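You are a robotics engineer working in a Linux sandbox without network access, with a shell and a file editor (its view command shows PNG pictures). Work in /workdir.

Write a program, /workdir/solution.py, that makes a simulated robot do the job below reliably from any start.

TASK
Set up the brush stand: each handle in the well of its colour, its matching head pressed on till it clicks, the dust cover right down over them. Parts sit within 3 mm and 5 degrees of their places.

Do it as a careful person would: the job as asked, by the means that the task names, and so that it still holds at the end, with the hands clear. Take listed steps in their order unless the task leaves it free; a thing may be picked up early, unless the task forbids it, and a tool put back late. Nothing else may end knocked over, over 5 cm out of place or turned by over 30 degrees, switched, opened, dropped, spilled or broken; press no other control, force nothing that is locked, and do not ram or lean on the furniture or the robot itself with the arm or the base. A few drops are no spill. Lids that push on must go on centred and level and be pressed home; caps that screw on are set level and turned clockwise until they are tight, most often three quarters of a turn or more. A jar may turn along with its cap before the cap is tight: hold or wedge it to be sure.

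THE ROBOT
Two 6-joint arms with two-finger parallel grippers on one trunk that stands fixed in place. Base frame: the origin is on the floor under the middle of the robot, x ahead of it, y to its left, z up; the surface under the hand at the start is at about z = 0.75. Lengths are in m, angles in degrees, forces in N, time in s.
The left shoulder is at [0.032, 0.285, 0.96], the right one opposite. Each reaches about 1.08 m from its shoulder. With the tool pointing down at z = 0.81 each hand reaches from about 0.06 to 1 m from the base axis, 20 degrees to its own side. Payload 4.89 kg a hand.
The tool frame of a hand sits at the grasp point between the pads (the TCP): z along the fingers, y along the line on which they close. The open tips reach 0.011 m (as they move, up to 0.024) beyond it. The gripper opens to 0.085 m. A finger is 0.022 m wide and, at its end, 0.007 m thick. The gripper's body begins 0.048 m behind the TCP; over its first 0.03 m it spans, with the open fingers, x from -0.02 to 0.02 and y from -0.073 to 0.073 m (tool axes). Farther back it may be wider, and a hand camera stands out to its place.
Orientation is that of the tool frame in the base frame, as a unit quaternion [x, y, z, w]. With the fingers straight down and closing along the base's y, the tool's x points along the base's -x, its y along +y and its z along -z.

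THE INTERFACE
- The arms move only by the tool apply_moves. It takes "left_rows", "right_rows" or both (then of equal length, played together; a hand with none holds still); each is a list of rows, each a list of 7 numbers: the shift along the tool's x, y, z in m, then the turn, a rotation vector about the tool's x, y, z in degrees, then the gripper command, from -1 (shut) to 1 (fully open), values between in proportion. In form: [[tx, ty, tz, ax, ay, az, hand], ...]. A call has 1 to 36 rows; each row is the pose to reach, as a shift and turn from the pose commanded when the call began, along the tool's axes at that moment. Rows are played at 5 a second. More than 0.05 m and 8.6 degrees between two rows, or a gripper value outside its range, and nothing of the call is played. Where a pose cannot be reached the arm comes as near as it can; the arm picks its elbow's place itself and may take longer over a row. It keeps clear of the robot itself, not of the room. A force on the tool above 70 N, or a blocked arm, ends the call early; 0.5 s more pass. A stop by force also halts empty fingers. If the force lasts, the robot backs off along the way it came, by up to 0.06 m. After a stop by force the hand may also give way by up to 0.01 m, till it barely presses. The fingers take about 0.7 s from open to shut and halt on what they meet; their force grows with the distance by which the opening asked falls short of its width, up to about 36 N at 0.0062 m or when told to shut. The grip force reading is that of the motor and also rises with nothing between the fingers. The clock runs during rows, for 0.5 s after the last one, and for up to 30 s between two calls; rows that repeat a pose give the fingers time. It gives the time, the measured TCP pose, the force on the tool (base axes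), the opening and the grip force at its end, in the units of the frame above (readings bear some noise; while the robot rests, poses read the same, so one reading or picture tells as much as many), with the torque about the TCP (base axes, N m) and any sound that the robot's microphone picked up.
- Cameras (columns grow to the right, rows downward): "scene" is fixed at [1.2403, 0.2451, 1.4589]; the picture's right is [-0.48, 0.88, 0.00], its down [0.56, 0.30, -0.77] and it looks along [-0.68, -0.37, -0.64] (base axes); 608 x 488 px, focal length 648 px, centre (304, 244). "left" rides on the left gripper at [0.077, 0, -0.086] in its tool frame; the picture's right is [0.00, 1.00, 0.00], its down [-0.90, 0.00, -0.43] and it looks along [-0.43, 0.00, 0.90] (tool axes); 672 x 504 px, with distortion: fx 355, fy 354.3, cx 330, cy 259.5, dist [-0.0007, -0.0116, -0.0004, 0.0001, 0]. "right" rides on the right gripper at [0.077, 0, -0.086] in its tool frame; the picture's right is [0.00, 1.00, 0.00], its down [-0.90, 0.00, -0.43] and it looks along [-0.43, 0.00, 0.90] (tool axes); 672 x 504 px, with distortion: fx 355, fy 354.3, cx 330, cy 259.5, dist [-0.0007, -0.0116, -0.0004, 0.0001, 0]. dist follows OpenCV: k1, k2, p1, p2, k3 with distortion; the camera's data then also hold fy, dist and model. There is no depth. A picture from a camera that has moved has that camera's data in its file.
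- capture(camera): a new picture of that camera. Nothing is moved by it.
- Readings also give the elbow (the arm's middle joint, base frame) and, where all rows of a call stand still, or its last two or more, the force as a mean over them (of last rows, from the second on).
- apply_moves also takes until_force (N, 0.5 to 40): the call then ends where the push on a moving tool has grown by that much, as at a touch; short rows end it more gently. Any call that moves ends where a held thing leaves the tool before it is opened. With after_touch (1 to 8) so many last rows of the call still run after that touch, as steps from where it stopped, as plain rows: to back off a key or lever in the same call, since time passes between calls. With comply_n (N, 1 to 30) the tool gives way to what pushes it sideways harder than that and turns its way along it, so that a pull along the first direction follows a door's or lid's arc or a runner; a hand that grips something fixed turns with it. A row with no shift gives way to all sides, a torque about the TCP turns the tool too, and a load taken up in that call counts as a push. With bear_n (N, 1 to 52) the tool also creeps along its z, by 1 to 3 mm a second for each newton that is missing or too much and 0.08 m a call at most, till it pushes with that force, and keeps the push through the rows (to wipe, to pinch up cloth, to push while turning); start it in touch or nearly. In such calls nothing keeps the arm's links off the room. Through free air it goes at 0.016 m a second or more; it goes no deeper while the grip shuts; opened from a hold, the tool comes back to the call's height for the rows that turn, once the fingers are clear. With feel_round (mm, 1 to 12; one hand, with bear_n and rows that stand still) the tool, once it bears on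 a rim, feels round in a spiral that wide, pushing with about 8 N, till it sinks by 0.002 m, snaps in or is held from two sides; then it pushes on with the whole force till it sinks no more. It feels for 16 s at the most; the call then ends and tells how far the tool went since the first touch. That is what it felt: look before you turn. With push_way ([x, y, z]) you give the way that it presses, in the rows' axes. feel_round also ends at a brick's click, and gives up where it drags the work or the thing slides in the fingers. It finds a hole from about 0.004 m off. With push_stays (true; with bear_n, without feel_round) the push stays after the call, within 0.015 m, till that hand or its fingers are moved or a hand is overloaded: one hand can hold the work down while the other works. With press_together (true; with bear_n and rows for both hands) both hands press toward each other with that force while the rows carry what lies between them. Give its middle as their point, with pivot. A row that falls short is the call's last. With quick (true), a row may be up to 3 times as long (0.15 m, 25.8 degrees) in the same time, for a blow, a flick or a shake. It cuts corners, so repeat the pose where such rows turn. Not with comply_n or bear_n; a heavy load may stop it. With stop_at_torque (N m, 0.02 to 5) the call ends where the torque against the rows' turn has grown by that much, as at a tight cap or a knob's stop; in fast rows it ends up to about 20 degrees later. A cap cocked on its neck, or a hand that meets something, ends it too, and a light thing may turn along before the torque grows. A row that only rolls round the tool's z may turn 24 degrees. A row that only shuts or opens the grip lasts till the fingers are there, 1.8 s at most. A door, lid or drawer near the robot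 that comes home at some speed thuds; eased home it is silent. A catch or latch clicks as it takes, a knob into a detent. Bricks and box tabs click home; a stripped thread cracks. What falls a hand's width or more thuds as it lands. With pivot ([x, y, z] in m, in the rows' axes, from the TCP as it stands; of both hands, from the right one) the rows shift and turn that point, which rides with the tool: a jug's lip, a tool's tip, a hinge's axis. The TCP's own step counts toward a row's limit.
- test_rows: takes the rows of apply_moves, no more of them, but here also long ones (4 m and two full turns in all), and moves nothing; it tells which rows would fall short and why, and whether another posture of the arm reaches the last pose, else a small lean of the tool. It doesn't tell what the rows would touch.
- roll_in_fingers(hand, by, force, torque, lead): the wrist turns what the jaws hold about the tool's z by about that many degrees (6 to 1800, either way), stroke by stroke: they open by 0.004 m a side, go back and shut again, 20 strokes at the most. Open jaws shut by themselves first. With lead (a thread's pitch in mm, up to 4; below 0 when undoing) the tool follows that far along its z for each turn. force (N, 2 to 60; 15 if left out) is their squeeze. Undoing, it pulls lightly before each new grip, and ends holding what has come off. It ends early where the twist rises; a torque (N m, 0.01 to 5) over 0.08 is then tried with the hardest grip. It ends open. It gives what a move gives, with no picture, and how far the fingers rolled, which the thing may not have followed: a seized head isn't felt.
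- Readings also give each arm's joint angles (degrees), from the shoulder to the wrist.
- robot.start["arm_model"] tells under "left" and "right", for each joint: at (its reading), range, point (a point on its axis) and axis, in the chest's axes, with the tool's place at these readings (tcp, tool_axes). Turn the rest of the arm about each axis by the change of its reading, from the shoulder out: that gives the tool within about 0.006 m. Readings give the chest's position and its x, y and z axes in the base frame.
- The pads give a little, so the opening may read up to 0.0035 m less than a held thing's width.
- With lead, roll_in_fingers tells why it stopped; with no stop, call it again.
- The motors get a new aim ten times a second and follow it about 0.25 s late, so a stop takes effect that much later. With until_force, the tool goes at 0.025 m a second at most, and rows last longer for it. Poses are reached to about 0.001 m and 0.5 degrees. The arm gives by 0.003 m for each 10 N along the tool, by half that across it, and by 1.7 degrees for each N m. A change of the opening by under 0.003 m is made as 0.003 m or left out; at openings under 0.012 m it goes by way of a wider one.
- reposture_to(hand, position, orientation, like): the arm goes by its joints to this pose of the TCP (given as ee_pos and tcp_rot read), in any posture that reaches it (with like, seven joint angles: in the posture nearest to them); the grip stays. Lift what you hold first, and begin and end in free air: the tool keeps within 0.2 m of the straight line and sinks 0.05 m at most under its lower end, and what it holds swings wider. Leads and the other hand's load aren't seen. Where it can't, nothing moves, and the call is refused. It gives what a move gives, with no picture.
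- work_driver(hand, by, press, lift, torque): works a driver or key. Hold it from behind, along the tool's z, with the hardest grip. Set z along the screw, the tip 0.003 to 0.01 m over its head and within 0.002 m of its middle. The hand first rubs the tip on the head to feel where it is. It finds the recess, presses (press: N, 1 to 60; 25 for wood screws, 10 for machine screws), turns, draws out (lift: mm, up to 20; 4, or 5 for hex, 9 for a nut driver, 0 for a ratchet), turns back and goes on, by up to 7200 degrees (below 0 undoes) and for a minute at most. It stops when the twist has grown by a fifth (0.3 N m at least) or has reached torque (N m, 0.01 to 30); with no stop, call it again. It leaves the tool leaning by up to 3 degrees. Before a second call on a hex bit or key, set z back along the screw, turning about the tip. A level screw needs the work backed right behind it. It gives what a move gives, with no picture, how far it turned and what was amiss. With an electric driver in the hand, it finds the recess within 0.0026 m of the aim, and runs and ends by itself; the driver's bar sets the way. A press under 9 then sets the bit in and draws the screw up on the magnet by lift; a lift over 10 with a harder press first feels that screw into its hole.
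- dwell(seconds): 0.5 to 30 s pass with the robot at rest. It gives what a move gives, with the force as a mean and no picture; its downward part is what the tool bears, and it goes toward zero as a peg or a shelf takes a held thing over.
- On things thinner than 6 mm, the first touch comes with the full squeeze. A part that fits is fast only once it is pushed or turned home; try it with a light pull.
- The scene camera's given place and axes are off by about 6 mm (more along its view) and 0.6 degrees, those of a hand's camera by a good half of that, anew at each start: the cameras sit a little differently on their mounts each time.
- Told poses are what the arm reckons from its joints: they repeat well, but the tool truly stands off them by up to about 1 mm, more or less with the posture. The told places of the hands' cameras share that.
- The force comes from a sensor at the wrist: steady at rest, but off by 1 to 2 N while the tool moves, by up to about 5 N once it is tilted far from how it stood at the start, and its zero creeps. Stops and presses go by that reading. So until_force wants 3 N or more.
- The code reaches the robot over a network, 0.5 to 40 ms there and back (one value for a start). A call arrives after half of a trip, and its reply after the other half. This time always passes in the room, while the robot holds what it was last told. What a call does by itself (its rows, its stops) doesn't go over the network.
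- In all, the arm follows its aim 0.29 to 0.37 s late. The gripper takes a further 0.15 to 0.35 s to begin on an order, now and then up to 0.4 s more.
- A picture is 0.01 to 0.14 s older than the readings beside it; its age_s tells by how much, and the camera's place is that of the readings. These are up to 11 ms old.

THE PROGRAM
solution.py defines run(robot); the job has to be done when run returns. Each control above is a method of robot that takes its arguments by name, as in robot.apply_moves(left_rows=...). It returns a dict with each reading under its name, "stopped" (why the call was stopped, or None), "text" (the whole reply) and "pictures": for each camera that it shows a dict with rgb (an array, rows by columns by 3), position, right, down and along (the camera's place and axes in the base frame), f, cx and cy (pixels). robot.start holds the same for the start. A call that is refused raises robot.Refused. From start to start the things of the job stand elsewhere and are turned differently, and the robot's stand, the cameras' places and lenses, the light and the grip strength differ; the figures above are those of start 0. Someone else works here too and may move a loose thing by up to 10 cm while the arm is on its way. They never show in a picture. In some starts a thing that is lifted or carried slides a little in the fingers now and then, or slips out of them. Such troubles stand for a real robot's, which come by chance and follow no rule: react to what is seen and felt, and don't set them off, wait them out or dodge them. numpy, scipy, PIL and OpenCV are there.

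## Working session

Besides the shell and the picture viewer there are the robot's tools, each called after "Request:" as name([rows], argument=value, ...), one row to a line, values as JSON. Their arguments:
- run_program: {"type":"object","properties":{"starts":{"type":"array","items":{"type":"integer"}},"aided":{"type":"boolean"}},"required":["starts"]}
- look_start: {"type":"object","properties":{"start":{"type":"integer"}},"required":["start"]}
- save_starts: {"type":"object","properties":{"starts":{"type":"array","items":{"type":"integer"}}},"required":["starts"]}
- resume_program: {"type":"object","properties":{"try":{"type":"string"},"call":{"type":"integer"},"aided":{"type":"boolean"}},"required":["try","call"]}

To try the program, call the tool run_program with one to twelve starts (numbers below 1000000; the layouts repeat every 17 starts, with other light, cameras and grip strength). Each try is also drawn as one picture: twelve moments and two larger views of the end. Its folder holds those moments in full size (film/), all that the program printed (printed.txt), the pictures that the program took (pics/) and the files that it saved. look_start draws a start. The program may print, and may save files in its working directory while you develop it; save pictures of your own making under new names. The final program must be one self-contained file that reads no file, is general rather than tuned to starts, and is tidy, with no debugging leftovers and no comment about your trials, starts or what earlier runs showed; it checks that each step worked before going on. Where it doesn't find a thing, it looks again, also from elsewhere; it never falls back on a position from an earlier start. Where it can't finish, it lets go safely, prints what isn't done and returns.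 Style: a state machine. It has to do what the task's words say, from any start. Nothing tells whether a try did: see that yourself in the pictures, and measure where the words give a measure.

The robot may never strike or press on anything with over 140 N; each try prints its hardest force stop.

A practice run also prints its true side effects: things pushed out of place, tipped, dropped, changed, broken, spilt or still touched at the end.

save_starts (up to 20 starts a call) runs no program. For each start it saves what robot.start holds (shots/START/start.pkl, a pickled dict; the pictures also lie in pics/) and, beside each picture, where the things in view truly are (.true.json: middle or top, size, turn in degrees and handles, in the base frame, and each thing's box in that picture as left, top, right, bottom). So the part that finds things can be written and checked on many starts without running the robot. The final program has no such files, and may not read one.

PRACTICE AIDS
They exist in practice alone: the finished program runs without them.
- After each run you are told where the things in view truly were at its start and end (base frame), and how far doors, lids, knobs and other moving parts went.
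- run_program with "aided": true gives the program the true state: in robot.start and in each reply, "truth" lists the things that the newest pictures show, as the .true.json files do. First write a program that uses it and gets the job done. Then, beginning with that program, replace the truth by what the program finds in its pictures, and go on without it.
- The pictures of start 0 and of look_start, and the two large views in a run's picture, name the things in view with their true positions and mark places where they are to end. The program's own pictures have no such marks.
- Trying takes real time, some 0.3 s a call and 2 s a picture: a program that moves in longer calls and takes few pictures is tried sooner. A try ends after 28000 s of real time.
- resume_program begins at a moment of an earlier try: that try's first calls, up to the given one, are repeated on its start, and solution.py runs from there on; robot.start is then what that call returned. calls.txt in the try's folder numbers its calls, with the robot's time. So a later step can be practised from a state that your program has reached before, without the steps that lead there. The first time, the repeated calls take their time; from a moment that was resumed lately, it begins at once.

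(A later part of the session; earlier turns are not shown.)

View /workdir/view/scenes0.png

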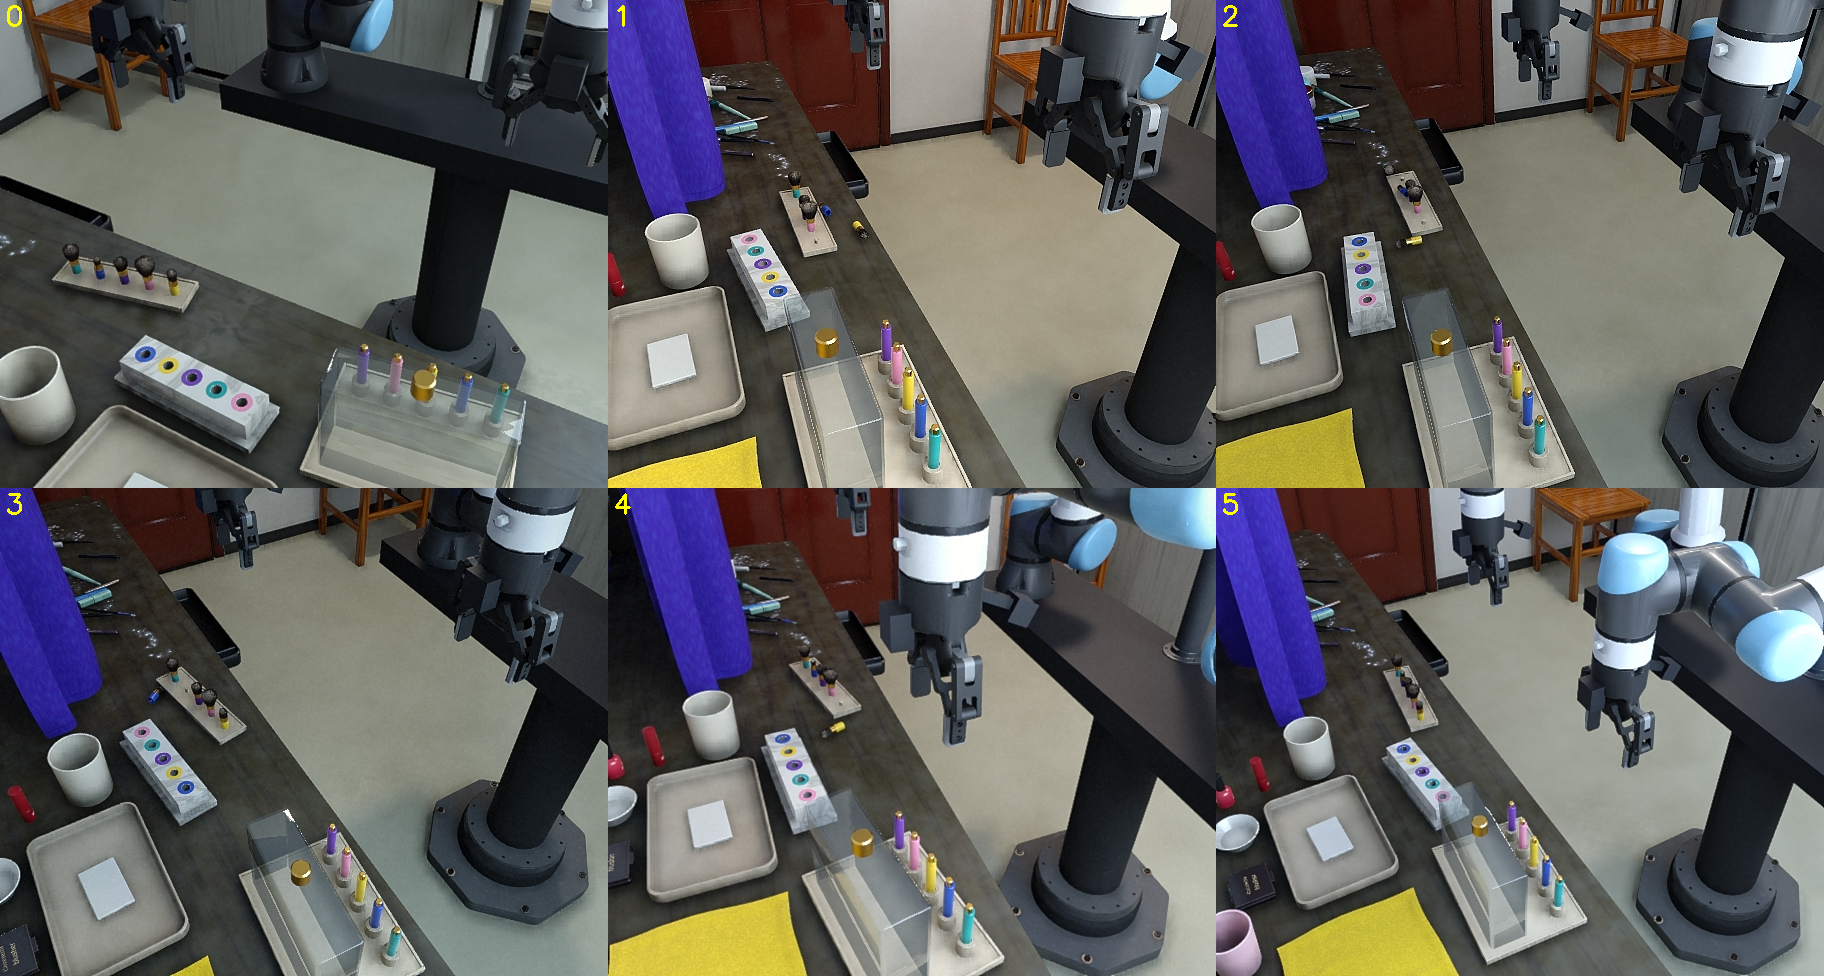

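```bash
cd /workdir; grep -E "^---|brush head  |brush head \(" all_truth.txt | grep -v board | cut -c1-130; grep -E "brush handle" all_truth.txt | awk '{print $9,$10,$11,$12}' | sort | uniq -c; grep -E "brush handle" all_truth.txt | wc -l; cut -c1-22 all_truth.txt | grep -v "^\[" | grep -v "^---" | sort | uniq -c
```

```text
--- 0
blending brush head  (0.708, -0.265, 0.781) [0.015, 0.015, 0.047] 102.0 0 [0.758, 0.805] slr
blusher brush head   (0.743, -0.43, 0.785) [0.025, 0.025, 0.055] 102.0 0 [0.758, 0.813] slr
contour brush head   (0.726, -0.348, 0.782) [0.021, 0.021, 0.049] 102.0 0 [0.758, 0.807] slr
powder brush head    (0.717, -0.306, 0.788) [0.031, 0.031, 0.06] 102.0 0 [0.758, 0.818] slr
shader brush head    (0.734, -0.389, 0.778) [0.014, 0.014, 0.041] 102.0 0 [0.758, 0.799] slr
--- 1
blending brush head  (0.709, -0.191, 0.757) [0.015, 0.015, 0.047] -11.0 89 [0.749, 0.766] slr
blusher brush head   (0.793, -0.349, 0.785) [0.025, 0.025, 0.055] 90.0 0 [0.758, 0.813] slr
contour brush head   (0.793, -0.265, 0.782) [0.021, 0.021, 0.049] 90.0 0 [0.758, 0.807] slr
powder brush head    (0.793, -0.223, 0.788) [0.031, 0.031, 0.06] 90.0 0 [0.758, 0.818] slr
shader brush head    (0.753, -0.289, 0.757) [0.014, 0.014, 0.041] -165.0 95 [0.746, 0.768] slr
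--- 2
blending brush head  (0.807, -0.245, 0.757) [0.015, 0.015, 0.047] 93.0 89 [0.747, 0.768] slr
blusher brush head   (0.795, -0.503, 0.766) [0.025, 0.025, 0.055] -124.0 69 [0.742, 0.791] slr
contour brush head   (0.77, -0.375, 0.782) [0.021, 0.021, 0.049] 92.0 0 [0.758, 0.807] slr
powder brush head    (0.769, -0.333, 0.788) [0.031, 0.031, 0.06] 92.0 0 [0.758, 0.818] slr
shader brush head    (0.782, -0.41, 0.765) [0.014, 0.014, 0.041] -13.0 95 [0.755, 0.774] slr
--- 3
blending brush head  (0.761, -0.19, 0.781) [0.015, 0.015, 0.047] 101.0 0 [0.758, 0.805] slr
blusher brush head   (0.793, -0.355, 0.785) [0.025, 0.025, 0.055] 101.0 0 [0.758, 0.813] slr
contour brush head   (0.777, -0.272, 0.782) [0.021, 0.021, 0.049] 101.0 0 [0.758, 0.807] slr
powder brush head    (0.769, -0.231, 0.788) [0.031, 0.031, 0.06] 101.0 0 [0.758, 0.818] slr
shader brush head    (0.84, -0.337, 0.757) [0.014, 0.014, 0.041] 129.0 95 [0.745, 0.768] slr
--- 4
blending brush head  (0.664, -0.047, 0.757) [0.015, 0.015, 0.047] 117.0 88 [0.747, 0.767] slr
blusher brush head   (0.661, -0.285, 0.785) [0.025, 0.025, 0.055] 102.0 0 [0.758, 0.813] slr
contour brush head   (0.644, -0.202, 0.782) [0.021, 0.021, 0.049] 102.0 0 [0.758, 0.807] slr
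powder brush head    (0.635, -0.161, 0.788) [0.031, 0.031, 0.06] 102.0 0 [0.758, 0.818] slr
shader brush head    (0.652, -0.244, 0.778) [0.014, 0.014, 0.041] 102.0 0 [0.758, 0.799] slr
--- 5
blending brush head  (0.731, -0.307, 0.781) [0.015, 0.015, 0.047] 85.0 0 [0.758, 0.805] slr
blusher brush head   (0.715, -0.474, 0.785) [0.025, 0.025, 0.055] 85.0 0 [0.758, 0.813] slr
contour brush head   (0.723, -0.39, 0.782) [0.021, 0.021, 0.049] 85.0 0 [0.758, 0.807] slr
powder brush head    (0.727, -0.348, 0.788) [0.031, 0.031, 0.06] 85.0 0 [0.758, 0.818] slr
shader brush head    (0.719, -0.432, 0.778) [0.014, 0.014, 0.041] 85.0 0 [0.758, 0.799] slr
--- 6
blending brush head  (0.749, -0.147, 0.757) [0.015, 0.015, 0.047] -173.0 89 [0.747, 0.768] slr
blusher brush head   (0.798, -0.314, 0.785) [0.025, 0.025, 0.055] 91.0 0 [0.758, 0.813] slr
contour brush head   (0.796, -0.23, 0.782) [0.021, 0.021, 0.049] 91.0 0 [0.758, 0.807] slr
powder brush head    (0.796, -0.188, 0.788) [0.031, 0.031, 0.06] 91.0 0 [0.758, 0.818] slr
shader brush head    (0.779, -0.267, 0.765) [0.014, 0.014, 0.041] -87.0 95 [0.756, 0.773] slr
--- 7
blending brush head  (0.743, -0.281, 0.781) [0.015, 0.015, 0.047] 90.0 0 [0.758, 0.805] slr
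blusher brush head   (0.782, -0.455, 0.766) [0.025, 0.025, 0.055] -48.0 104 [0.742, 0.79] slr
contour brush head   (0.743, -0.365, 0.782) [0.021, 0.021, 0.049] 90.0 0 [0.758, 0.807] slr
powder brush head    (0.743, -0.323, 0.788) [0.031, 0.031, 0.06] 90.0 0 [0.758, 0.818] slr
shader brush head    (0.706, -0.392, 0.757) [0.014, 0.014, 0.041] -150.0 95 [0.747, 0.767] slr
--- 8
blending brush head  (0.665, -0.2, 0.781) [0.015, 0.015, 0.047] 91.0 0 [0.758, 0.805] slr
blusher brush head   (0.713, -0.368, 0.767) [0.025, 0.025, 0.055] 11.0 67 [0.745, 0.789] slr
contour brush head   (0.667, -0.284, 0.782) [0.021, 0.021, 0.049] 91.0 0 [0.758, 0.807] slr
powder brush head    (0.666, -0.242, 0.788) [0.031, 0.031, 0.06] 91.0 0 [0.758, 0.818] slr
shader brush head    (0.668, -0.326, 0.778) [0.014, 0.014, 0.041] 91.0 0 [0.758, 0.799] slr
--- 9
blending brush head  (0.813, -0.235, 0.781) [0.015, 0.015, 0.047] 83.0 0 [0.758, 0.805] slr
blusher brush head   (0.698, -0.446, 0.76) [0.025, 0.025, 0.055] 21.0 82 [0.74, 0.78] slr
contour brush head   (0.803, -0.318, 0.782) [0.021, 0.021, 0.049] 83.0 0 [0.758, 0.807] slr
powder brush head    (0.808, -0.276, 0.788) [0.031, 0.031, 0.06] 83.0 0 [0.758, 0.818] slr
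shader brush head    (0.798, -0.36, 0.778) [0.014, 0.014, 0.041] 83.0 0 [0.758, 0.799] slr
--- 10
blending brush head  (0.714, -0.253, 0.781) [0.015, 0.015, 0.047] 78.0 0 [0.758, 0.805] slr
blusher brush head   (0.679, -0.418, 0.785) [0.025, 0.025, 0.055] 78.0 0 [0.758, 0.813] slr
contour brush head   (0.696, -0.335, 0.782) [0.021, 0.021, 0.049] 78.0 0 [0.758, 0.807] slr
powder brush head    (0.705, -0.294, 0.788) [0.031, 0.031, 0.06] 78.0 0 [0.758, 0.818] slr
shader brush head    (0.688, -0.377, 0.778) [0.014, 0.014, 0.041] 78.0 0 [0.758, 0.799] slr
--- 11
blending brush head  (0.826, -0.201, 0.757) [0.015, 0.015, 0.047] 20.0 89 [0.748, 0.766] slr
blusher brush head   (0.747, -0.422, 0.76) [0.025, 0.025, 0.055] 29.0 83 [0.742, 0.778] slr
contour brush head   (0.809, -0.3, 0.782) [0.021, 0.021, 0.049] 105.0 0 [0.758, 0.807] slr
powder brush head    (0.734, -0.277, 0.762) [0.031, 0.031, 0.06] -94.0 79 [0.736, 0.787] slr
shader brush head    (0.775, -0.365, 0.757) [0.014, 0.014, 0.041] 81.0 95 [0.746, 0.768] slr
--- 12
blending brush head  (0.853, -0.183, 0.781) [0.015, 0.015, 0.047] 98.0 0 [0.758, 0.805] slr
blusher brush head   (0.827, -0.342, 0.766) [0.025, 0.025, 0.055] -143.0 68 [0.742, 0.791] slr
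contour brush head   (0.865, -0.266, 0.782) [0.021, 0.021, 0.049] 98.0 0 [0.758, 0.807] slr
powder brush head    (0.859, -0.224, 0.788) [0.031, 0.031, 0.06] 98.0 0 [0.758, 0.818] slr
shader brush head    (0.871, -0.308, 0.778) [0.014, 0.014, 0.041] 98.0 0 [0.758, 0.799] slr
--- 13
blending brush head  (0.722, -0.2, 0.757) [0.015, 0.015, 0.047] 19.0 89 [0.747, 0.768] slr
blusher brush head   (0.653, -0.414, 0.785) [0.025, 0.025, 0.055] 83.0 0 [0.758, 0.813] slr
contour brush head   (0.663, -0.331, 0.782) [0.021, 0.021, 0.049] 83.0 0 [0.758, 0.807] slr
powder brush head    (0.668, -0.289, 0.788) [0.031, 0.031, 0.06] 83.0 0 [0.758, 0.818] slr
shader brush head    (0.729, -0.335, 0.757) [0.014, 0.014, 0.041] 149.0 95 [0.747, 0.766] slr
--- 14
blending brush head  (0.818, -0.234, 0.781) [0.015, 0.015, 0.047] 74.0 0 [0.758, 0.805] slr
blusher brush head   (0.823, -0.464, 0.76) [0.025, 0.025, 0.055] 137.0 82 [0.74, 0.78] slr
contour brush head   (0.795, -0.315, 0.782) [0.021, 0.021, 0.049] 74.0 0 [0.758, 0.807] slr
powder brush head    (0.807, -0.274, 0.788) [0.031, 0.031, 0.06] 74.0 0 [0.758, 0.818] slr
shader brush head    (0.782, -0.391, 0.765) [0.014, 0.014, 0.041] -160.0 95 [0.755, 0.774] slr
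--- 15
blending brush head  (0.785, -0.26, 0.757) [0.015, 0.015, 0.047] 112.0 89 [0.747, 0.768] slr
blusher brush head   (0.797, -0.485, 0.785) [0.025, 0.025, 0.055] 70.0 0 [0.758, 0.813] slr
contour brush head   (0.825, -0.406, 0.782) [0.021, 0.021, 0.049] 70.0 0 [0.758, 0.807] slr
powder brush head    (0.808, -0.313, 0.768) [0.031, 0.031, 0.06] -152.0 67 [0.739, 0.797] slr
shader brush head    (0.811, -0.445, 0.778) [0.014, 0.014, 0.041] 70.0 0 [0.758, 0.799] slr
--- 16
blending brush head  (0.782, -0.294, 0.781) [0.015, 0.015, 0.047] 97.0 0 [0.758, 0.805] slr
blusher brush head   (0.763, -0.482, 0.767) [0.025, 0.025, 0.055] -142.0 66 [0.742, 0.792] slr
contour brush head   (0.792, -0.377, 0.782) [0.021, 0.021, 0.049] 97.0 0 [0.758, 0.807] slr
powder brush head    (0.787, -0.335, 0.788) [0.031, 0.031, 0.06] 97.0 0 [0.758, 0.818] slr
shader brush head    (0.817, -0.408, 0.766) [0.014, 0.014, 0.041] -128.0 87 [0.758, 0.774] slr
      5 101.0 0 [0.758, 0.845]
      5 107.0 0 [0.758, 0.845]
      5 83.0 0 [0.758, 0.845]
      5 84.0 0 [0.758, 0.845]
     10 86.0 0 [0.758, 0.845]
      5 87.0 0 [0.758, 0.845]
      5 88.0 0 [0.758, 0.845]
     10 89.0 0 [0.758, 0.845]
     10 91.0 0 [0.758, 0.845]
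      5 94.0 0 [0.758, 0.845]
      5 95.0 0 [0.758, 0.845]
     10 98.0 0 [0.758, 0.845]
      5 99.0 0 [0.758, 0.845]
85
      1     {'name': 'microfib
      3     {'name': 'pencil d
      1     {'name': 'sponge',
     17 blending brush head  (
     17 blusher brush head   (
     85 brush handle         (
     17 brush head board     (
      5 brush pot            (
     17 brush stand          (
     17 contour brush head   (
     17 dust cover           (
      3 eyebrow pencil cap   (
     15 handle board         (
     17 powder brush head    (
     17 shader brush head    (
      1 spray bottle         (
```

View /workdir/view/scenes1.png

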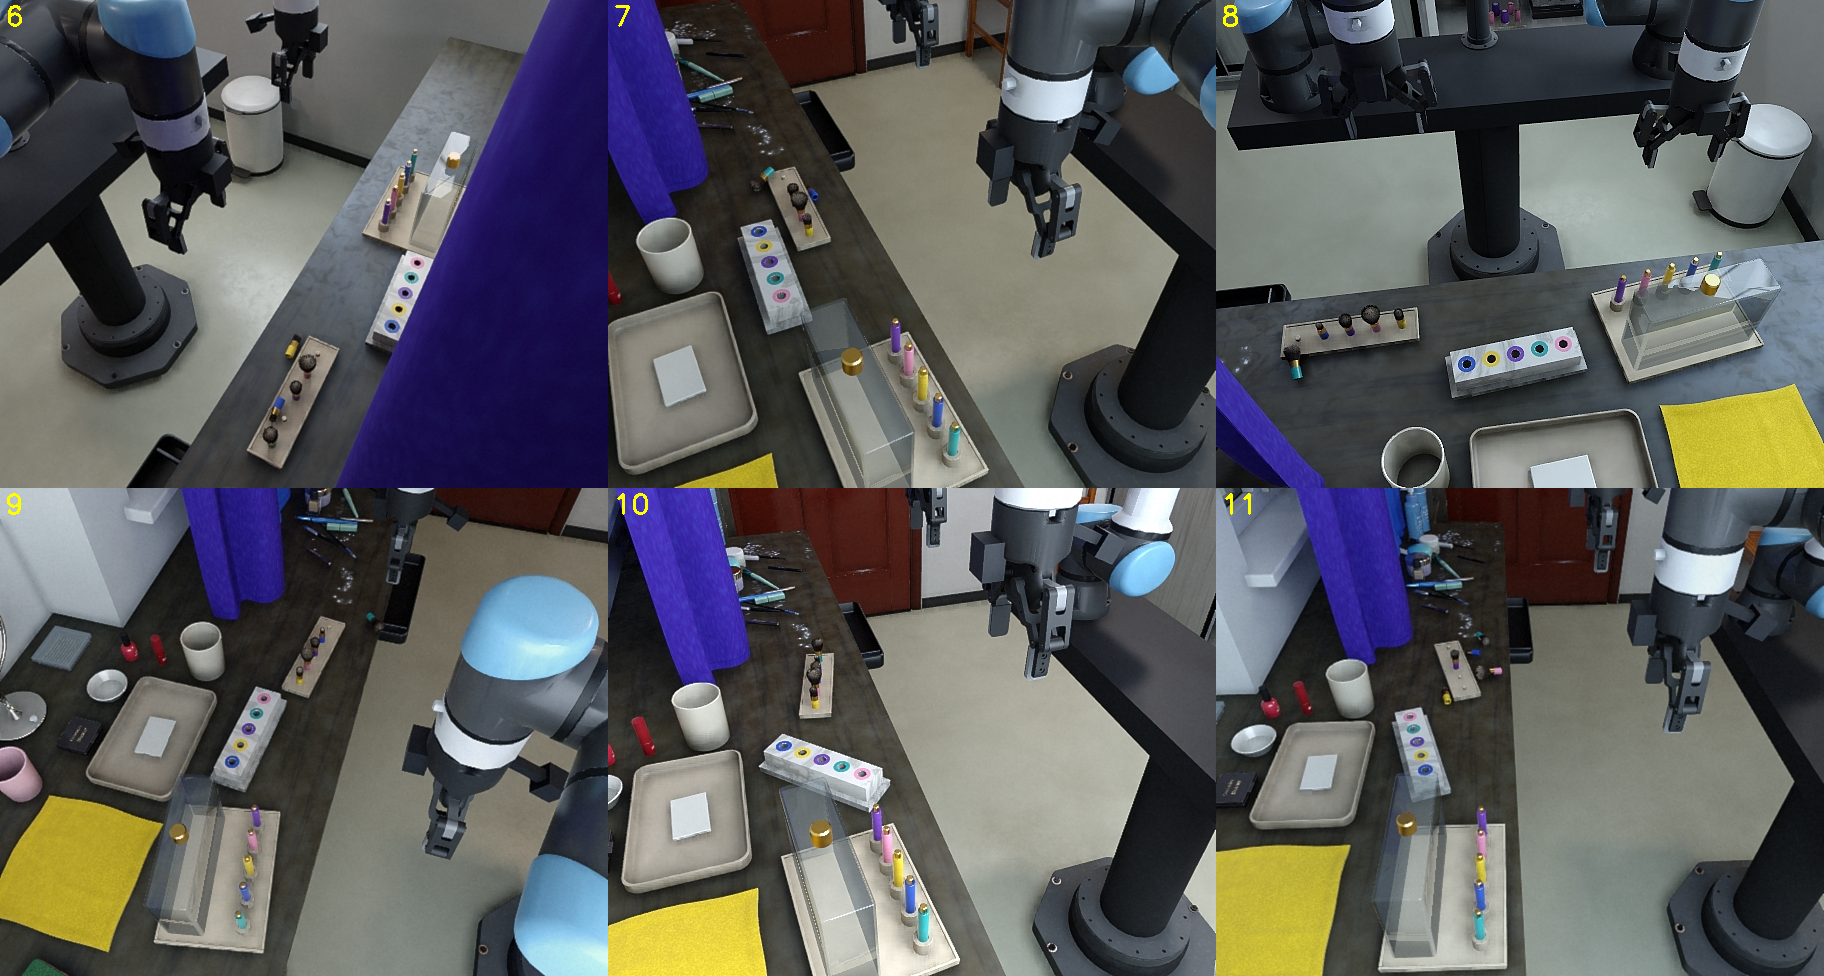

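View /workdir/view/scenes2.png

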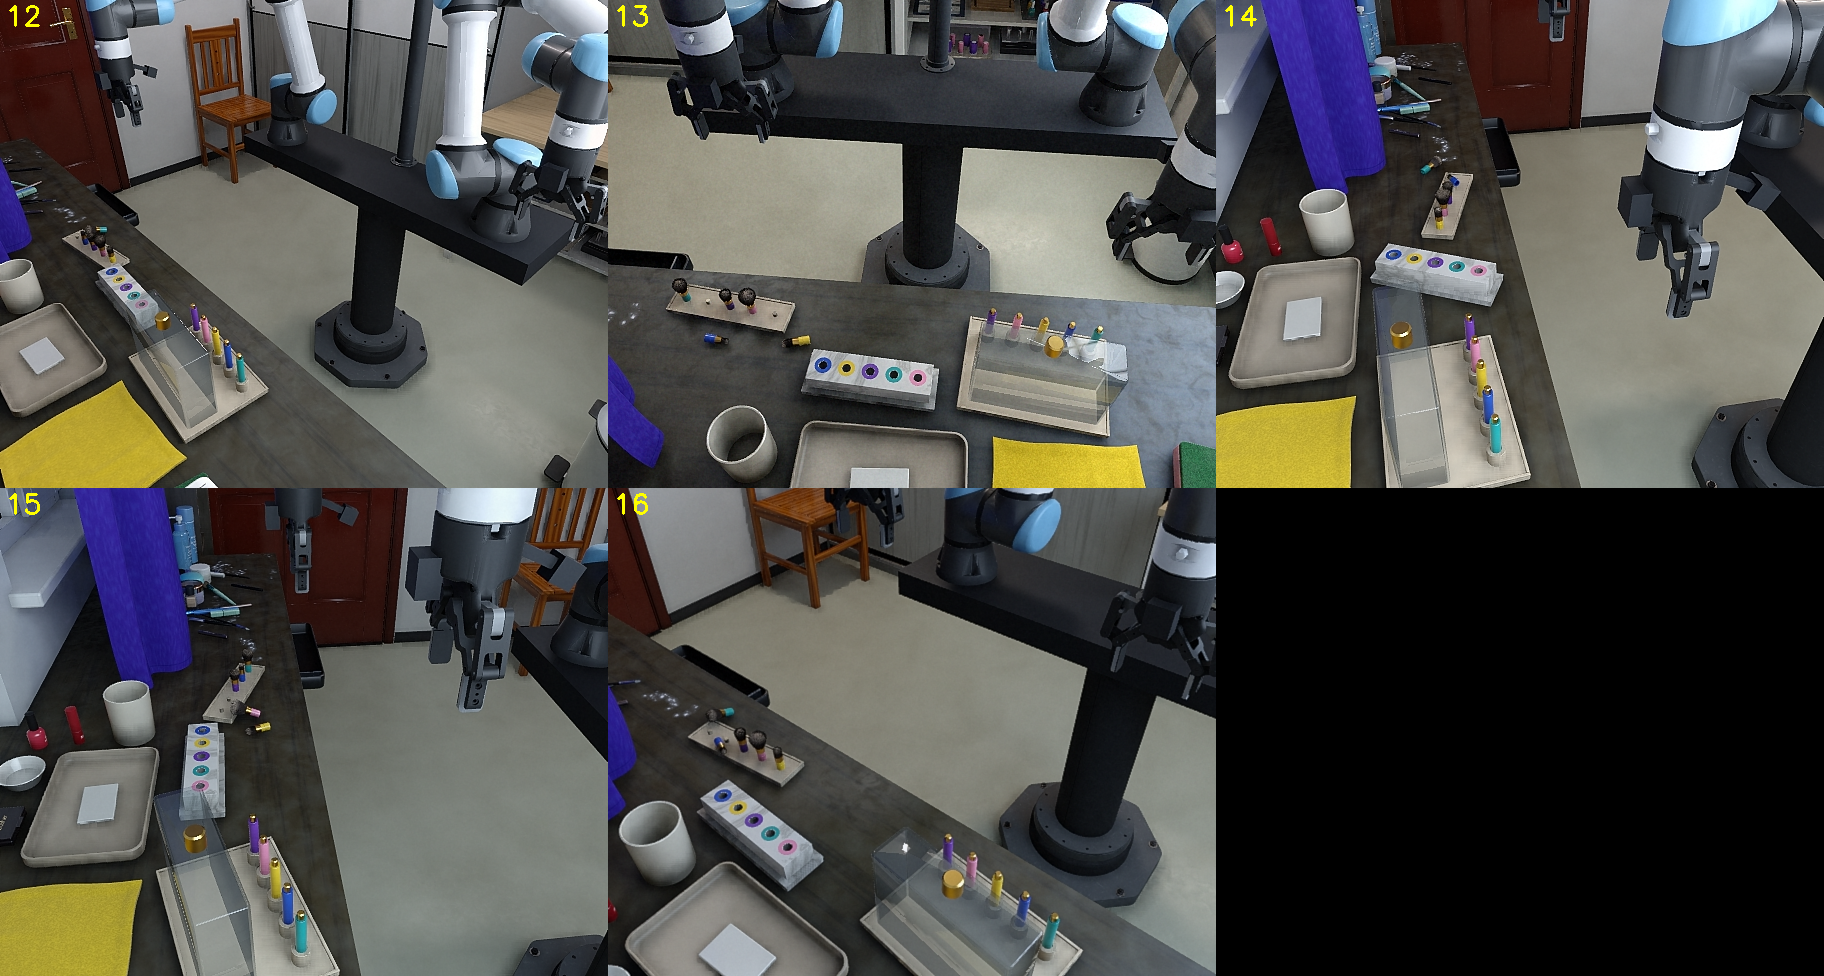

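```bash
cd /workdir; mkdir -p dev; cat > dev/base.py <<'E'
import pickle, time, os
import numpy as np
from scipy.spatial.transform import Rotation as Rot

def tool_R(yaw=0.0, pitch=0.0, roll=0.0):
    """yaw about base z, pitch>0: fingers lean forward (away from the camera side)."""
    down = Rot.from_quat([0, 1, 0, 0])
    return (Rot.from_euler('z', yaw, degrees=True) * Rot.from_euler('y', -pitch, degrees=True) * Rot.from_euler('x', roll, degrees=True) * down).as_matrix()

class Rig:
    def __init__(s, robot):
        s.r = robot; s.last = robot.start; s.grip = {'left': 1.0, 'right': 1.0}; s.n = 0; s.shots = []
        s.cmd = {h: s.pose(h) for h in ('left', 'right')}
    def pose(s, h):
        return np.array(s.last[h + '_ee_pos'], float), Rot.from_quat(s.last[h + '_tcp_rot']).as_matrix()
    def rows(s, h, p, R, grip, step=0.04, ang=8.0):
        p0, R0 = s.cmd[h]
        d = R0.T @ (np.array(p) - p0); w = Rot.from_matrix(R0.T @ R).as_rotvec(degrees=True)
        n = int(max(1, np.ceil(np.linalg.norm(d) / step), np.ceil(np.linalg.norm(w) / ang)))
        return [[*map(float, d * k / n), *map(float, w * k / n), float(grip)] for k in range(1, n + 1)]
    def move(s, h, p=None, R=None, grip=None, step=0.04, ang=8.0, hold=1, **kw):
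        if p is None: p = s.cmd[h][0]
        if R is None: R = s.cmd[h][1]
        if grip is not None: s.grip[h] = grip
        rows = s.rows(h, p, R, s.grip[h], step, ang)
        rows += [rows[-1]] * hold
        s.last = s.r.apply_moves(**{h + '_rows': rows}, **kw)
        s.cmd[h] = (np.array(p, float), R)
        pm, Rm = s.pose(h)
        err = (pm - p) * 1000; ae = Rot.from_matrix(Rm @ R.T).as_rotvec(degrees=True)
        print(f"move {h} t={s.last['time_s']} to {np.round(p,4)} err {np.round(err,1)} {np.round(ae,2)} F {s.last[h+'_force']} w {s.last[h+'_gripper_width']} ff {s.last[h+'_finger_force']} stop {s.last['stopped']} pics {list(s.last.get('pictures') or {})} q {s.last[h+'_joint angles']}")
        if s.last['stopped'] or kw or np.linalg.norm(err) > 4: s.cmd[h] = (pm, Rm)
        return s.last
    def snap(s, cam, tag=''):
        o = s.r.capture(camera=cam)
        rec = dict(o); rec['tag'] = tag; rec['cam'] = cam
        for k, v in s.last.items():
            if k not in rec: rec[k] = v
        pickle.dump(rec, open(f'shot_{s.n:03d}_{cam}_{tag}.pkl', 'wb')); s.n += 1
        return o
def truth_of(o):
    t = o['truth']
    return t['things'] if isinstance(t, dict) else t
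def cam_at(target, dist, R):
    """TCP place such that the hand camera looks at target from dist."""
    along = R @ np.array([-0.43, 0, 0.903])
    return np.array(target) - dist * along - R @ np.array([0.077, 0, -0.086])
E
cat > dev/explore1.py <<'E'
def run(robot):
    print(os.getcwd(), [m for m in dir(robot) if not m.startswith('_')])
    g = Rig(robot)
    T = truth_of(robot.start)
    print(T)
    by = {}
    for t in T: by.setdefault(t['name'], []).append(t)
    stand = np.array(by['brush stand'][0]['centre']); hb = np.array(by['brush head board'][0]['centre'])
    hs = np.mean([t['centre'] for t in by['brush handle']], axis=0)
    o = g.snap('right', 'start'); print(o['text']); print([k for k in o])
    R = tool_R(0, 0)
    o = g.move('right', cam_at(hb, 0.25, R), R); print(o['text'])
    g.snap('right', 'heads25')
    g.move('right', cam_at(hb + [0, 0, 0.02], 0.18, R), R, ); g.snap('right', 'heads18')
    R = tool_R(0, 35)
    g.move('right', cam_at(hb + [0, 0, 0.03], 0.17, R), R); g.snap('right', 'heads_side')
    g.snap('scene', 'a')
    R = tool_R(0, 0)
    g.move('right', hb + [-0.05, 0, 0.2], R)
    g.move('right', cam_at(stand + [0, 0, 0.02], 0.19, R), R); g.snap('right', 'stand')
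    R = tool_R(0, 30)
    g.move('right', cam_at(stand + [0, 0, 0.02], 0.19, R), R); g.snap('right', 'stand_side')
    R = tool_R(0, -25)
    g.move('right', cam_at(stand + [0, 0, 0.02], 0.19, R), R); g.snap('right', 'stand_top')
    R = tool_R(0, 0)
    g.move('right', [0.6, -0.3, 1.0], R)
    g.move('left', cam_at(hs + [0, 0, 0.04], 0.25, R), R); g.snap('left', 'handles')
    R = tool_R(0, 35)
    g.move('left', cam_at(hs + [0, 0, 0.02], 0.16, R), R); g.snap('left', 'handles_side')
    g.snap('scene', 'b')
    R = tool_R(0, 0)
    g.move('left', [0.6, 0.2, 1.05], R)
    # look at the right gripper with the left camera
    g.move('right', [0.55, -0.15, 1.0], tool_R(0, 0))
    R = tool_R(-90, 60)
    g.move('left', cam_at([0.55, -0.15, 1.09], 0.36, R), R); g.snap('left', 'grip_open_y')
    g.move('right', None, tool_R(-90, 0)); g.snap('left', 'grip_open_x')
    g.move('right', grip=2 * 0.03 / 0.085 - 1, hold=6); g.snap('left', 'grip_30_x'); g.snap('right', 'own30')
    g.move('right', grip=-1, hold=6); g.snap('left', 'grip_shut_x'); g.snap('right', 'own0')
    g.move('right', None, tool_R(0, 0)); g.snap('left', 'grip_shut_y')
E
cat dev/base.py dev/explore1.py > solution.py
```

```text
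(no output)
```

Request:
run_program(starts=[1], aided=true)

```text
start 1: the program ran to its end; ended at 39 s after 35 calls; force stops 0; side effects: none; picture: runs/002_start1/film.png
truly, at the start (base frame, m): brush stand middle [0.895, -0.106, 0.771], turned 98.0 degrees; brush handle middle [0.776, 0.181, 0.801], turned 89.0 degrees; brush handle middle [0.779, 0.307, 0.801], turned 89.0 degrees; brush handle middle [0.775, 0.139, 0.801], turned 89.0 degrees; brush handle middle [0.777, 0.223, 0.801], turned 89.0 degrees; brush handle middle [0.778, 0.265, 0.801], turned 89.0 degrees; dust cover middle [0.867, 0.221, 0.843], turned 89.0 degrees; powder brush head middle [0.793, -0.223, 0.788], turned 90.0 degrees; blusher brush head middle [0.793, -0.349, 0.785], turned 90.0 degrees; contour brush head middle [0.793, -0.265, 0.782], turned 90.0 degrees; blending brush head middle [0.709, -0.191, 0.757], turned -11.0 degrees; shader brush head middle [0.753, -0.289, 0.757], turned -165.0 degrees; brush head board middle [0.793, -0.265, 0.758], turned -90.0 degrees; handle board middle [0.827, 0.222, 0.765], turned -91.0 degrees; brush pot middle [1.015, -0.175, 0.798], turned -90.0 degrees
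truly, at the end (base frame, m): brush stand middle [0.895, -0.106, 0.771], turned 98.0 degrees; brush handle middle [0.776, 0.181, 0.801], turned 89.0 degrees; brush handle middle [0.779, 0.307, 0.801], turned 89.0 degrees; brush handle middle [0.775, 0.139, 0.801], turned 89.0 degrees; brush handle middle [0.777, 0.223, 0.801], turned 89.0 degrees; brush handle middle [0.778, 0.265, 0.801], turned 89.0 degrees; dust cover middle [0.867, 0.221, 0.843], turned 89.0 degrees; powder brush head middle [0.793, -0.223, 0.788], turned 90.0 degrees; blusher brush head middle [0.793, -0.349, 0.785], turned 90.0 degrees; contour brush head middle [0.793, -0.265, 0.782], turned 90.0 degrees; blending brush head middle [0.709, -0.191, 0.757], turned -11.0 degrees; shader brush head middle [0.753, -0.289, 0.757], turned -165.0 degrees; brush head board middle [0.793, -0.265, 0.758], turned -90.0 degrees
truly, parts that move: pencil drawer slides from 0 (shut) to 190 (open) mm: 68 at the start, 68 to 68 on the way, 68 at the end
 1.8]
move right t=7.0 to [ 0.743 -0.265  0.958] err [ 0.4 -0.3  0.5] [0.   0.   0.11] F [0.1, -0.2, 0.2] w 0.0852 ff 0.0 stop None pics [] q [1.7, 30.6, 0.0, 78.1, 108.6, 90.0, 1.7]
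move right t=9.1 to [ 0.8903 -0.106   0.8766] err [-0.1  0.5 -0.3] [0.   0.11 0.11] F [0.2, -0.6, 0.1] w 0.0852 ff 0.1 stop None pics [] q [12.1, 65.4, 0.0, 27.2, 92.5, 90.0, 12.0]
move right t=10.7 to [ 0.8481 -0.106   0.8628] err [-0.4  0.4  0.2] [0.11 0.09 0.03] F [0.8, 0.9, -0.7] w 0.0852 ff 0.1 stop None pics [] q [14.7, 47.7, 0.0, 76.8, 153.6, 97.1, 12.8]
move right t=12.4 to [ 0.9269 -0.106   0.8705] err [-30.8   0.   -3.6] [  0.23 -21.22  -0.05] F [0.1, -0.6, 0.0] w 0.0852 ff 0.0 stop None pics [] q [11.7, 73.4, 0.0, 11.7, 81.4, 89.1, 11.7]
move right t=15.4 to [ 0.6 -0.3  1. ] err [-0.2  0.4  1.5] [-0.23  0.11  0.11] F [0.4, 0.4, 0.1] w 0.0852 ff 0.1 stop None pics [] q [-1.3, 9.4, 0.0, 100.8, 110.2, 90.2, -1.4]
move left t=17.2 to [0.7465 0.223  0.9807] err [-0.2  0.2 -0.3] [0. 0. 0.] F [-0.1, -0.1, 0.3] w 0.0852 ff 0.0 stop None pics [] q [5.2, 31.6, 0.0, 73.1, 104.7, 90.0, 5.2]
move left t=19.1 to [0.7502 0.223  0.8736] err [0.  0.5 0.6] [ 0.03  0.2  -0.11] F [0.1, 0.1, 1.8] w 0.0852 ff 0.1 stop None pics [] q [6.4, 33.5, 0.0, 106.1, 174.3, 93.7, 5.1]
move left t=21.2 to [0.6  0.2  1.05] err [-0.1 -0.1  0.5] [ 0.11 -0.11 -0.11] F [0.8, 1.0, 0.1] w 0.0852 ff 0.0 stop None pics [] q [8.9, 11.5, 0.0, 90.9, 102.4, 90.1, 8.8]
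move right t=22.9 to [ 0.55 -0.15  1.  ] err [0.1 0.6 1.8] [-0.23  0.11  0.11] F [0.1, -0.3, 0.2] w 0.0852 ff 0.0 stop None pics [] q [15.2, 10.3, 0.0, 99.7, 109.9, 90.2, 15.1]
move left t=26.5 to [0.55   0.0959 1.1422] err [0.  0.2 0.6] [ 0.13 -0.34  0.38] F [0.6, 1.8, 1.7] w 0.0852 ff 0.2 stop None pics [] q [-2.3, 1.2, 0.0, 105.9, 104.0, 30.2, -94.0]
move right t=29.8 to [ 0.55 -0.15  1.  ] err [0.5 0.3 1.7] [-0.08  0.08 -0.16] F [0.0, 0.0, -0.1] w 0.0852 ff 0.1 stop None pics [] q [15.1, 10.3, 0.0, 99.7, 109.8, 90.1, 105.3]
move right t=32.5 to [ 0.55 -0.15  1.  ] err [0.4 0.3 1.8] [-0.08  0.08 -0.16] F [0.1, -0.1, -0.2] w 0.0296 ff 0.1 stop None pics [] q [15.1, 10.3, 0.0, 99.7, 109.8, 90.1, 105.3]
move right t=35.2 to [ 0.55 -0.15  1.  ] err [0.4 0.3 1.8] [-0.08  0.08 -0.16] F [0.1, -0.2, -0.2] w 0.0 ff 22.9 stop None pics [] q [15.1, 10.3, 0.0, 99.7, 109.8, 90.1, 105.3]
move right t=38.6 to [ 0.55 -0.15  1.  ] err [0.3 0.2 1.9] [-0.23 -0.11  0.  ] F [0.3, 0.0, 0.1] w 0.0 ff 23.3 stop None pics [] q [15.1, 10.2, 0.0, 99.9, 110.2, 90.2, 15.1]
```

```bash
cd /workdir; ls runs/002_start1 runs/002_start1/pics; head -c 6000 runs/002_start1/printed.txt | cut -c1-700; head -20 runs/002_start1/calls.txt | cut -c1-200
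```

```text
runs/002_start1:
calls.txt
film
film.png
pics
printed.txt
shot_000_right_start.pkl
shot_001_right_heads25.pkl
shot_002_right_heads18.pkl
shot_003_right_heads_side.pkl
shot_004_scene_a.pkl
shot_005_right_stand.pkl
shot_006_right_stand_side.pkl
shot_007_right_stand_top.pkl
shot_008_left_handles.pkl
shot_009_left_handles_side.pkl
shot_010_scene_b.pkl
shot_011_left_grip_open_y.pkl
shot_012_left_grip_open_x.pkl
shot_013_left_grip_30_x.pkl
shot_014_right_own30.pkl
shot_015_left_grip_shut_x.pkl
shot_016_right_own0.pkl
shot_017_left_grip_shut_y.pkl
solution.py

runs/002_start1/pics:
000_left.json
000_left.png
000_right.json
000_right.png
000_scene.json
000_scene.png
001_right.json
001_right.png
003_right.json
003_right.png
005_right.json
005_right.png
008_right.json
008_right.png
009_scene.json
009_scene.png
012_right.json
012_right.png
015_right.json
015_right.png
017_right.json
017_right.png
021_left.json
021_left.png
023_left.json
023_left.png
024_scene.json
024_scene.png
029_left.json
029_left.png
031_left.json
031_left.png
034_left.json
034_left.png
035_right.json
035_right.png
037_left.json
037_left.png
038_right.json
038_right.png
041_left.json
041_left.png
/workdir/runs/002_start1 ['Refused', 'start']
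[{'name': 'brush stand', 'centre': [0.895, -0.106, 0.771], 'size': [0.214, 0.07, 0.042], 'yaw': 98.0, 'tilt': 0, 'foot_top_z': [0.75, 0.792]}, {'name': 'brush handle', 'centre': [0.776, 0.181, 0.801], 'size': [0.013, 0.013, 0.087], 'yaw': 89.0, 'tilt': 0, 'foot_top_z': [0.758, 0.845]}, {'name': 'brush handle', 'centre': [0.779, 0.307, 0.801], 'size': [0.013, 0.013, 0.087], 'yaw': 89.0, 'tilt': 0, 'foot_top_z': [0.758, 0.845]}, {'name': 'brush handle', 'centre': [0.775, 0.139, 0.801], 'size': [0.013, 0.013, 0.087], 'yaw': 89.0, 'tilt': 0, 'foot_top_z': [0.758, 0.845]}, {'name': 'brush handle', 'centre': [0.777, 0.223, 0.801], 'size': [0.013, 0.013, 0.087], 'yaw': 89.0, 'tilt': 0, 'foot_top_z'
taken
['stopped', 'text', 'taken', 'truth', 'pictures']
move right t=1.9 to [ 0.7625 -0.265   0.8978] err [-0.7  0.  -0.2] [0.   0.11 0.  ] F [0.2, -0.4, 0.4] w 0.0852 ff 0.0 stop None pics [] q [1.7, 36.1, 0.0, 78.6, 114.6, 90.0, 1.7]
time_s: 1.9
left_ee_pos: [0.6228, 0.2666, 1.0895]
left_tcp_rot: [0.0, 1.0, 0.0, 0.0]
left_force: [0.3, 0.3, 0.3]
left_moment: [-0.06, 0.05, -0.01]
left_gripper_width: 0.0852
left_finger_force: 0.0
left_joint angles: [2.0, 10.6, 0.0, 86.1, 96.8, 90.0, 2.0]
left_elbow: [0.1379, 0.4101, 1.378]
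right_ee_pos: [0.7618, -0.265, 0.8976]
right_tcp_rot: [0.0, 1.0, 0.0, -0.001]
right_force: [0.2, -0.4, 0.4]
right_moment: [0.05, 0.03, 0.0]
right_gripper_width: 0.0852
right_finger_force: 0.0
right_joint angles: [1.7, 36.1, 0.0, 78.6, 114.6, 90.0, 1.7]
right_elbow: [0.3101, -0.406, 1.303]
right joints allow a turn about the tool's z of: [170.0, -170.0]
chest position: [-0.0002, 0.0, 0.96]
chest axes: [[1.0, 0.0001, 0.0], [-0.0001, 1.0, 0.0], [0.0, 0.0, 1.0]]
move right t=3.2 to [ 0.7926 -0.265   0.8545] err [ 0.2  0.2 -0.1] [0.   0.11 0.  ] F [-0.3, -0.2, 0.2] w 0.0852 ff 0.0 stop None pics [] q [1.7, 42.5, 0.0, 74.3, 116.8, 90.0, 1.6]
move right t=5.1 to [ 0.7575 -0.265   0.8455] err [0.  0.1 0.4] [ 0.11 -0.02  0.03] F [0.9, 0.9, -1.0] w 0.0852 ff 0.0 stop None pics [] q [2.1, 36.2, 0.0, 107.7, 179.0, 91.1, 1.8]
move right t=7.0 to [ 0.743 -0.265  0.958] err [ 0.4 -0.3  0.5] [0.   0.   0.11] F [0.1, -0.2, 0.2] w 0.0852 ff 0.0 stop None pics [] q [1.7, 30.6, 0.0, 78.1, 108.6, 90.0, 1.7]
move right t=9.1 to [ 0.8903 -0.106   0.8766] err [-0.1  0.5 -0.3] [0.   0.11 0.11] F [0.2, -0.6, 0.1] w 0.0852 ff 0.1 stop None pics [] q [12.1, 65.4, 0.0, 27.2, 92.5, 90.0, 12.0]
move right t=10.7 to [ 0.8481 -0.106   0.8628] err [-0.4  0.4  0.2] [0.11 0.09 0.03] F [0.8, 0.9, -0.7] w 0.0852 ff 0.1 stop None pics [] q [14.7, 47.7, 0.0, 76.8, 153.6, 97.1, 12.8]
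move right t=12.4 to [ 0.9269 -0.106   0.8705] err [-30.8   0.   -3.6] [  0.23 -21.22  -0.05] F [0.1, -0.6, 0.0] w 0.0852 ff 0.0 stop None pics [] q [11.7, 73.4, 0.0, 11.7, 81.4, 89.1, 11.7]
move right t=15.4 to [ 0.6 -0.3  1. ] err [-0.2  0.4  1.5] [-0.23  0.11  0.11] F [0.4, 0.4, 0.1] w 0.0852 ff 0.1 stop None pics [] q [-1.3, 9.4, 0.0, 100.8, 110.2, 90.2, -1.4]
move left t=17.2 to [0.7465 0.223  0.9807] err [-0.2  0.2 -0.3] [0. 0. 0.] F [-0.1, -0.1, 0.3] w 0.0852 ff 0.0 stop None pics [] q [5.2, 31.6, 0.0, 73.1, 104.7, 90.0, 5.2]
move left t=19.1 to [0.7502 0.223  0.8736] err [0.  0.5 0.6] [ 0.03  0.2  -0.11] F [0.1, 0.1, 1.8] w 0.0852 ff 0.1 stop None pics [] q [6.4, 33.5, 0.0, 106.1, 174.3, 93.7, 5.1]
move left t=21.2 to [0.6  0.2  1.05] err [-0.1 -0.1  0.5] [ 0.11 -0.11 -0.11] F [0.8, 1.0, 0.1] w 0.0852 ff 0.0 stop None pics [] q [8.9, 11.5, 0.0, 90.9, 102.4, 90.1, 8.8]
move right t=22.9 to [ 0.55 -0.15  1.  ] err [0.1 0.6 1.8] [-0.23  0.11  0.11] F [0.1, -0.3, 0.2] w 0.0852 ff 0.0 stop None pics [] q [15.2, 10.3, 0.0, 99.7, 109.9, 90.2, 15.1]
move left t=26.5 to [0.55   0.0959 1.1422] err [0.  0.2 0.6] [ 0.13 -0.34  0.38] F [0.6, 1.8, 1.7] w 0.0852 ff 0.2 stop None pics [] q [-2.3, 1.2, 0.0, 105.9, 104.0, 30.2, -94.0]
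move right t=29.8 to [ 0.55 -0.15  1.  ] err [0.5 0.3 1.7] [-0.08  0.08 -0.16] F [0.0, 0.0, -0.1] w 0.0852 ff 0.1 stop None pics [] q [15.1, 10.3, 0.0, 99.7, 109.8, 90.1, 105.3]
move right t=32.5 to [ 0.55 -0.15  1.  ] err [0.4 0.3 1.8] [-0.08  0.08 -0.16] F [0.1, -0.1, -0.2] w 0.0296 ff 0.1 stop None pics [] q [15.1, 10.3, 0.0, 99.7, 109.8, 90.1, 105.3]
move right t=35.2 to [ 0.55 -0.15  1.  ] err [0.4 0.3 1.8] [-0.08  0.08 -0.16] F [0.1, -0.2, -0.2] w 0.0 ff 22.9 stop None pics [] q [15.1, 10.3, 0.0, 99.7, 109.8, 90.1, 105.3]
move right t=38.6 to [ 0.55 -0.15  1.  ] err [0.3 0.2 1.9] [-0.23 -0.11  0.  ] F [0.3, 0.0,
1 0.1 s capture
2 1.9 s apply_moves
3 1.9 s capture
4 3.2 s apply_moves
5 3.2 s capture
6 5.1 s apply_moves
7 5.1 s capture
8 5.2 s capture
9 7.0 s apply_moves
10 9.1 s apply_moves
11 9.1 s capture
12 10.7 s apply_moves
13 10.8 s capture
14 12.4 s apply_moves
15 12.5 s capture
16 15.4 s apply_moves
17 17.2 s apply_moves
18 17.3 s capture
19 19.1 s apply_moves
20 19.2 s capture
```

```bash
cd /workdir; cat > dev/tools.py <<'E'
import pickle, glob, numpy as np, cv2
from PIL import Image
def load(run, pat):
    f = sorted(glob.glob(f'/workdir/runs/{run}*/shot_*{pat}.pkl'))[0]
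    o = pickle.load(open(f, 'rb')); return o, o['pictures'][o['cam']]
def save(name, im): Image.fromarray(np.ascontiguousarray(im)).save(f'/workdir/view/{name}.png')
def grid(ims, cols):
    h = max(i.shape[0] for i in ims); w = max(i.shape[1] for i in ims)
    rows = (len(ims) + cols - 1) // cols
    out = np.zeros((rows * h, cols * w, 3), np.uint8)
    for k, i in enumerate(ims): out[k // cols * h:k // cols * h + i.shape[0], k % cols * w:k % cols * w + i.shape[1]] = i
    return out
def zoom(im, x0, y0, x1, y1, k=3):
    return cv2.resize(im[y0:y1, x0:x1], None, fx=k, fy=k, interpolation=cv2.INTER_CUBIC)
def proj(pic, P):
    P = np.asarray(P, float); d = P - pic['position']
    z = d @ pic['along']; x = d @ pic['right'] / z; y = d @ pic['down'] / z
    k1, k2, p1, p2, k3 = pic.get('dist', np.zeros(5)); r2 = x * x + y * y; s = 1 + r2 * (k1 + r2 * (k2 + r2 * k3))
    xd = x * s + 2 * p1 * x * y + p2 * (r2 + 2 * x * x); yd = y * s + p1 * (r2 + 2 * y * y) + 2 * p2 * x * y
    return np.stack([pic['f'] * xd + pic['cx'], pic.get('fy', pic['f']) * yd + pic['cy']], -1)
def ray(pic, uv):
    uv = np.asarray(uv, float).reshape(-1, 1, 2)
    K = np.array([[pic['f'], 0, pic['cx']], [0, pic.get('fy', pic['f']), pic['cy']], [0, 0, 1]])
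    n = cv2.undistortPoints(uv, K, np.array(pic.get('dist', np.zeros(5)), float)).reshape(-1, 2)
    d = n[:, :1] * pic['right'] + n[:, 1:] * pic['down'] + pic['along']
    return d / np.linalg.norm(d, axis=1, keepdims=True)
def on_plane(pic, uv, p0, n):
    d = ray(pic, uv); t = (np.asarray(p0) - pic['position']) @ n / (d @ n)
    return pic['position'] + d * t[:, None]
E
cd dev; python3 -c "
from tools import *
save('a',grid([load('002',t)[1]['rgb'] for t in ['heads25','heads18','heads_side','stand','stand_side','handles_side']],3))
save('b',grid([load('002',t)[1]['rgb'] for t in ['grip_open_y','grip_open_x','grip_30_x','own30','grip_shut_x','own0']],3))
"
```

```text
(no output)
```

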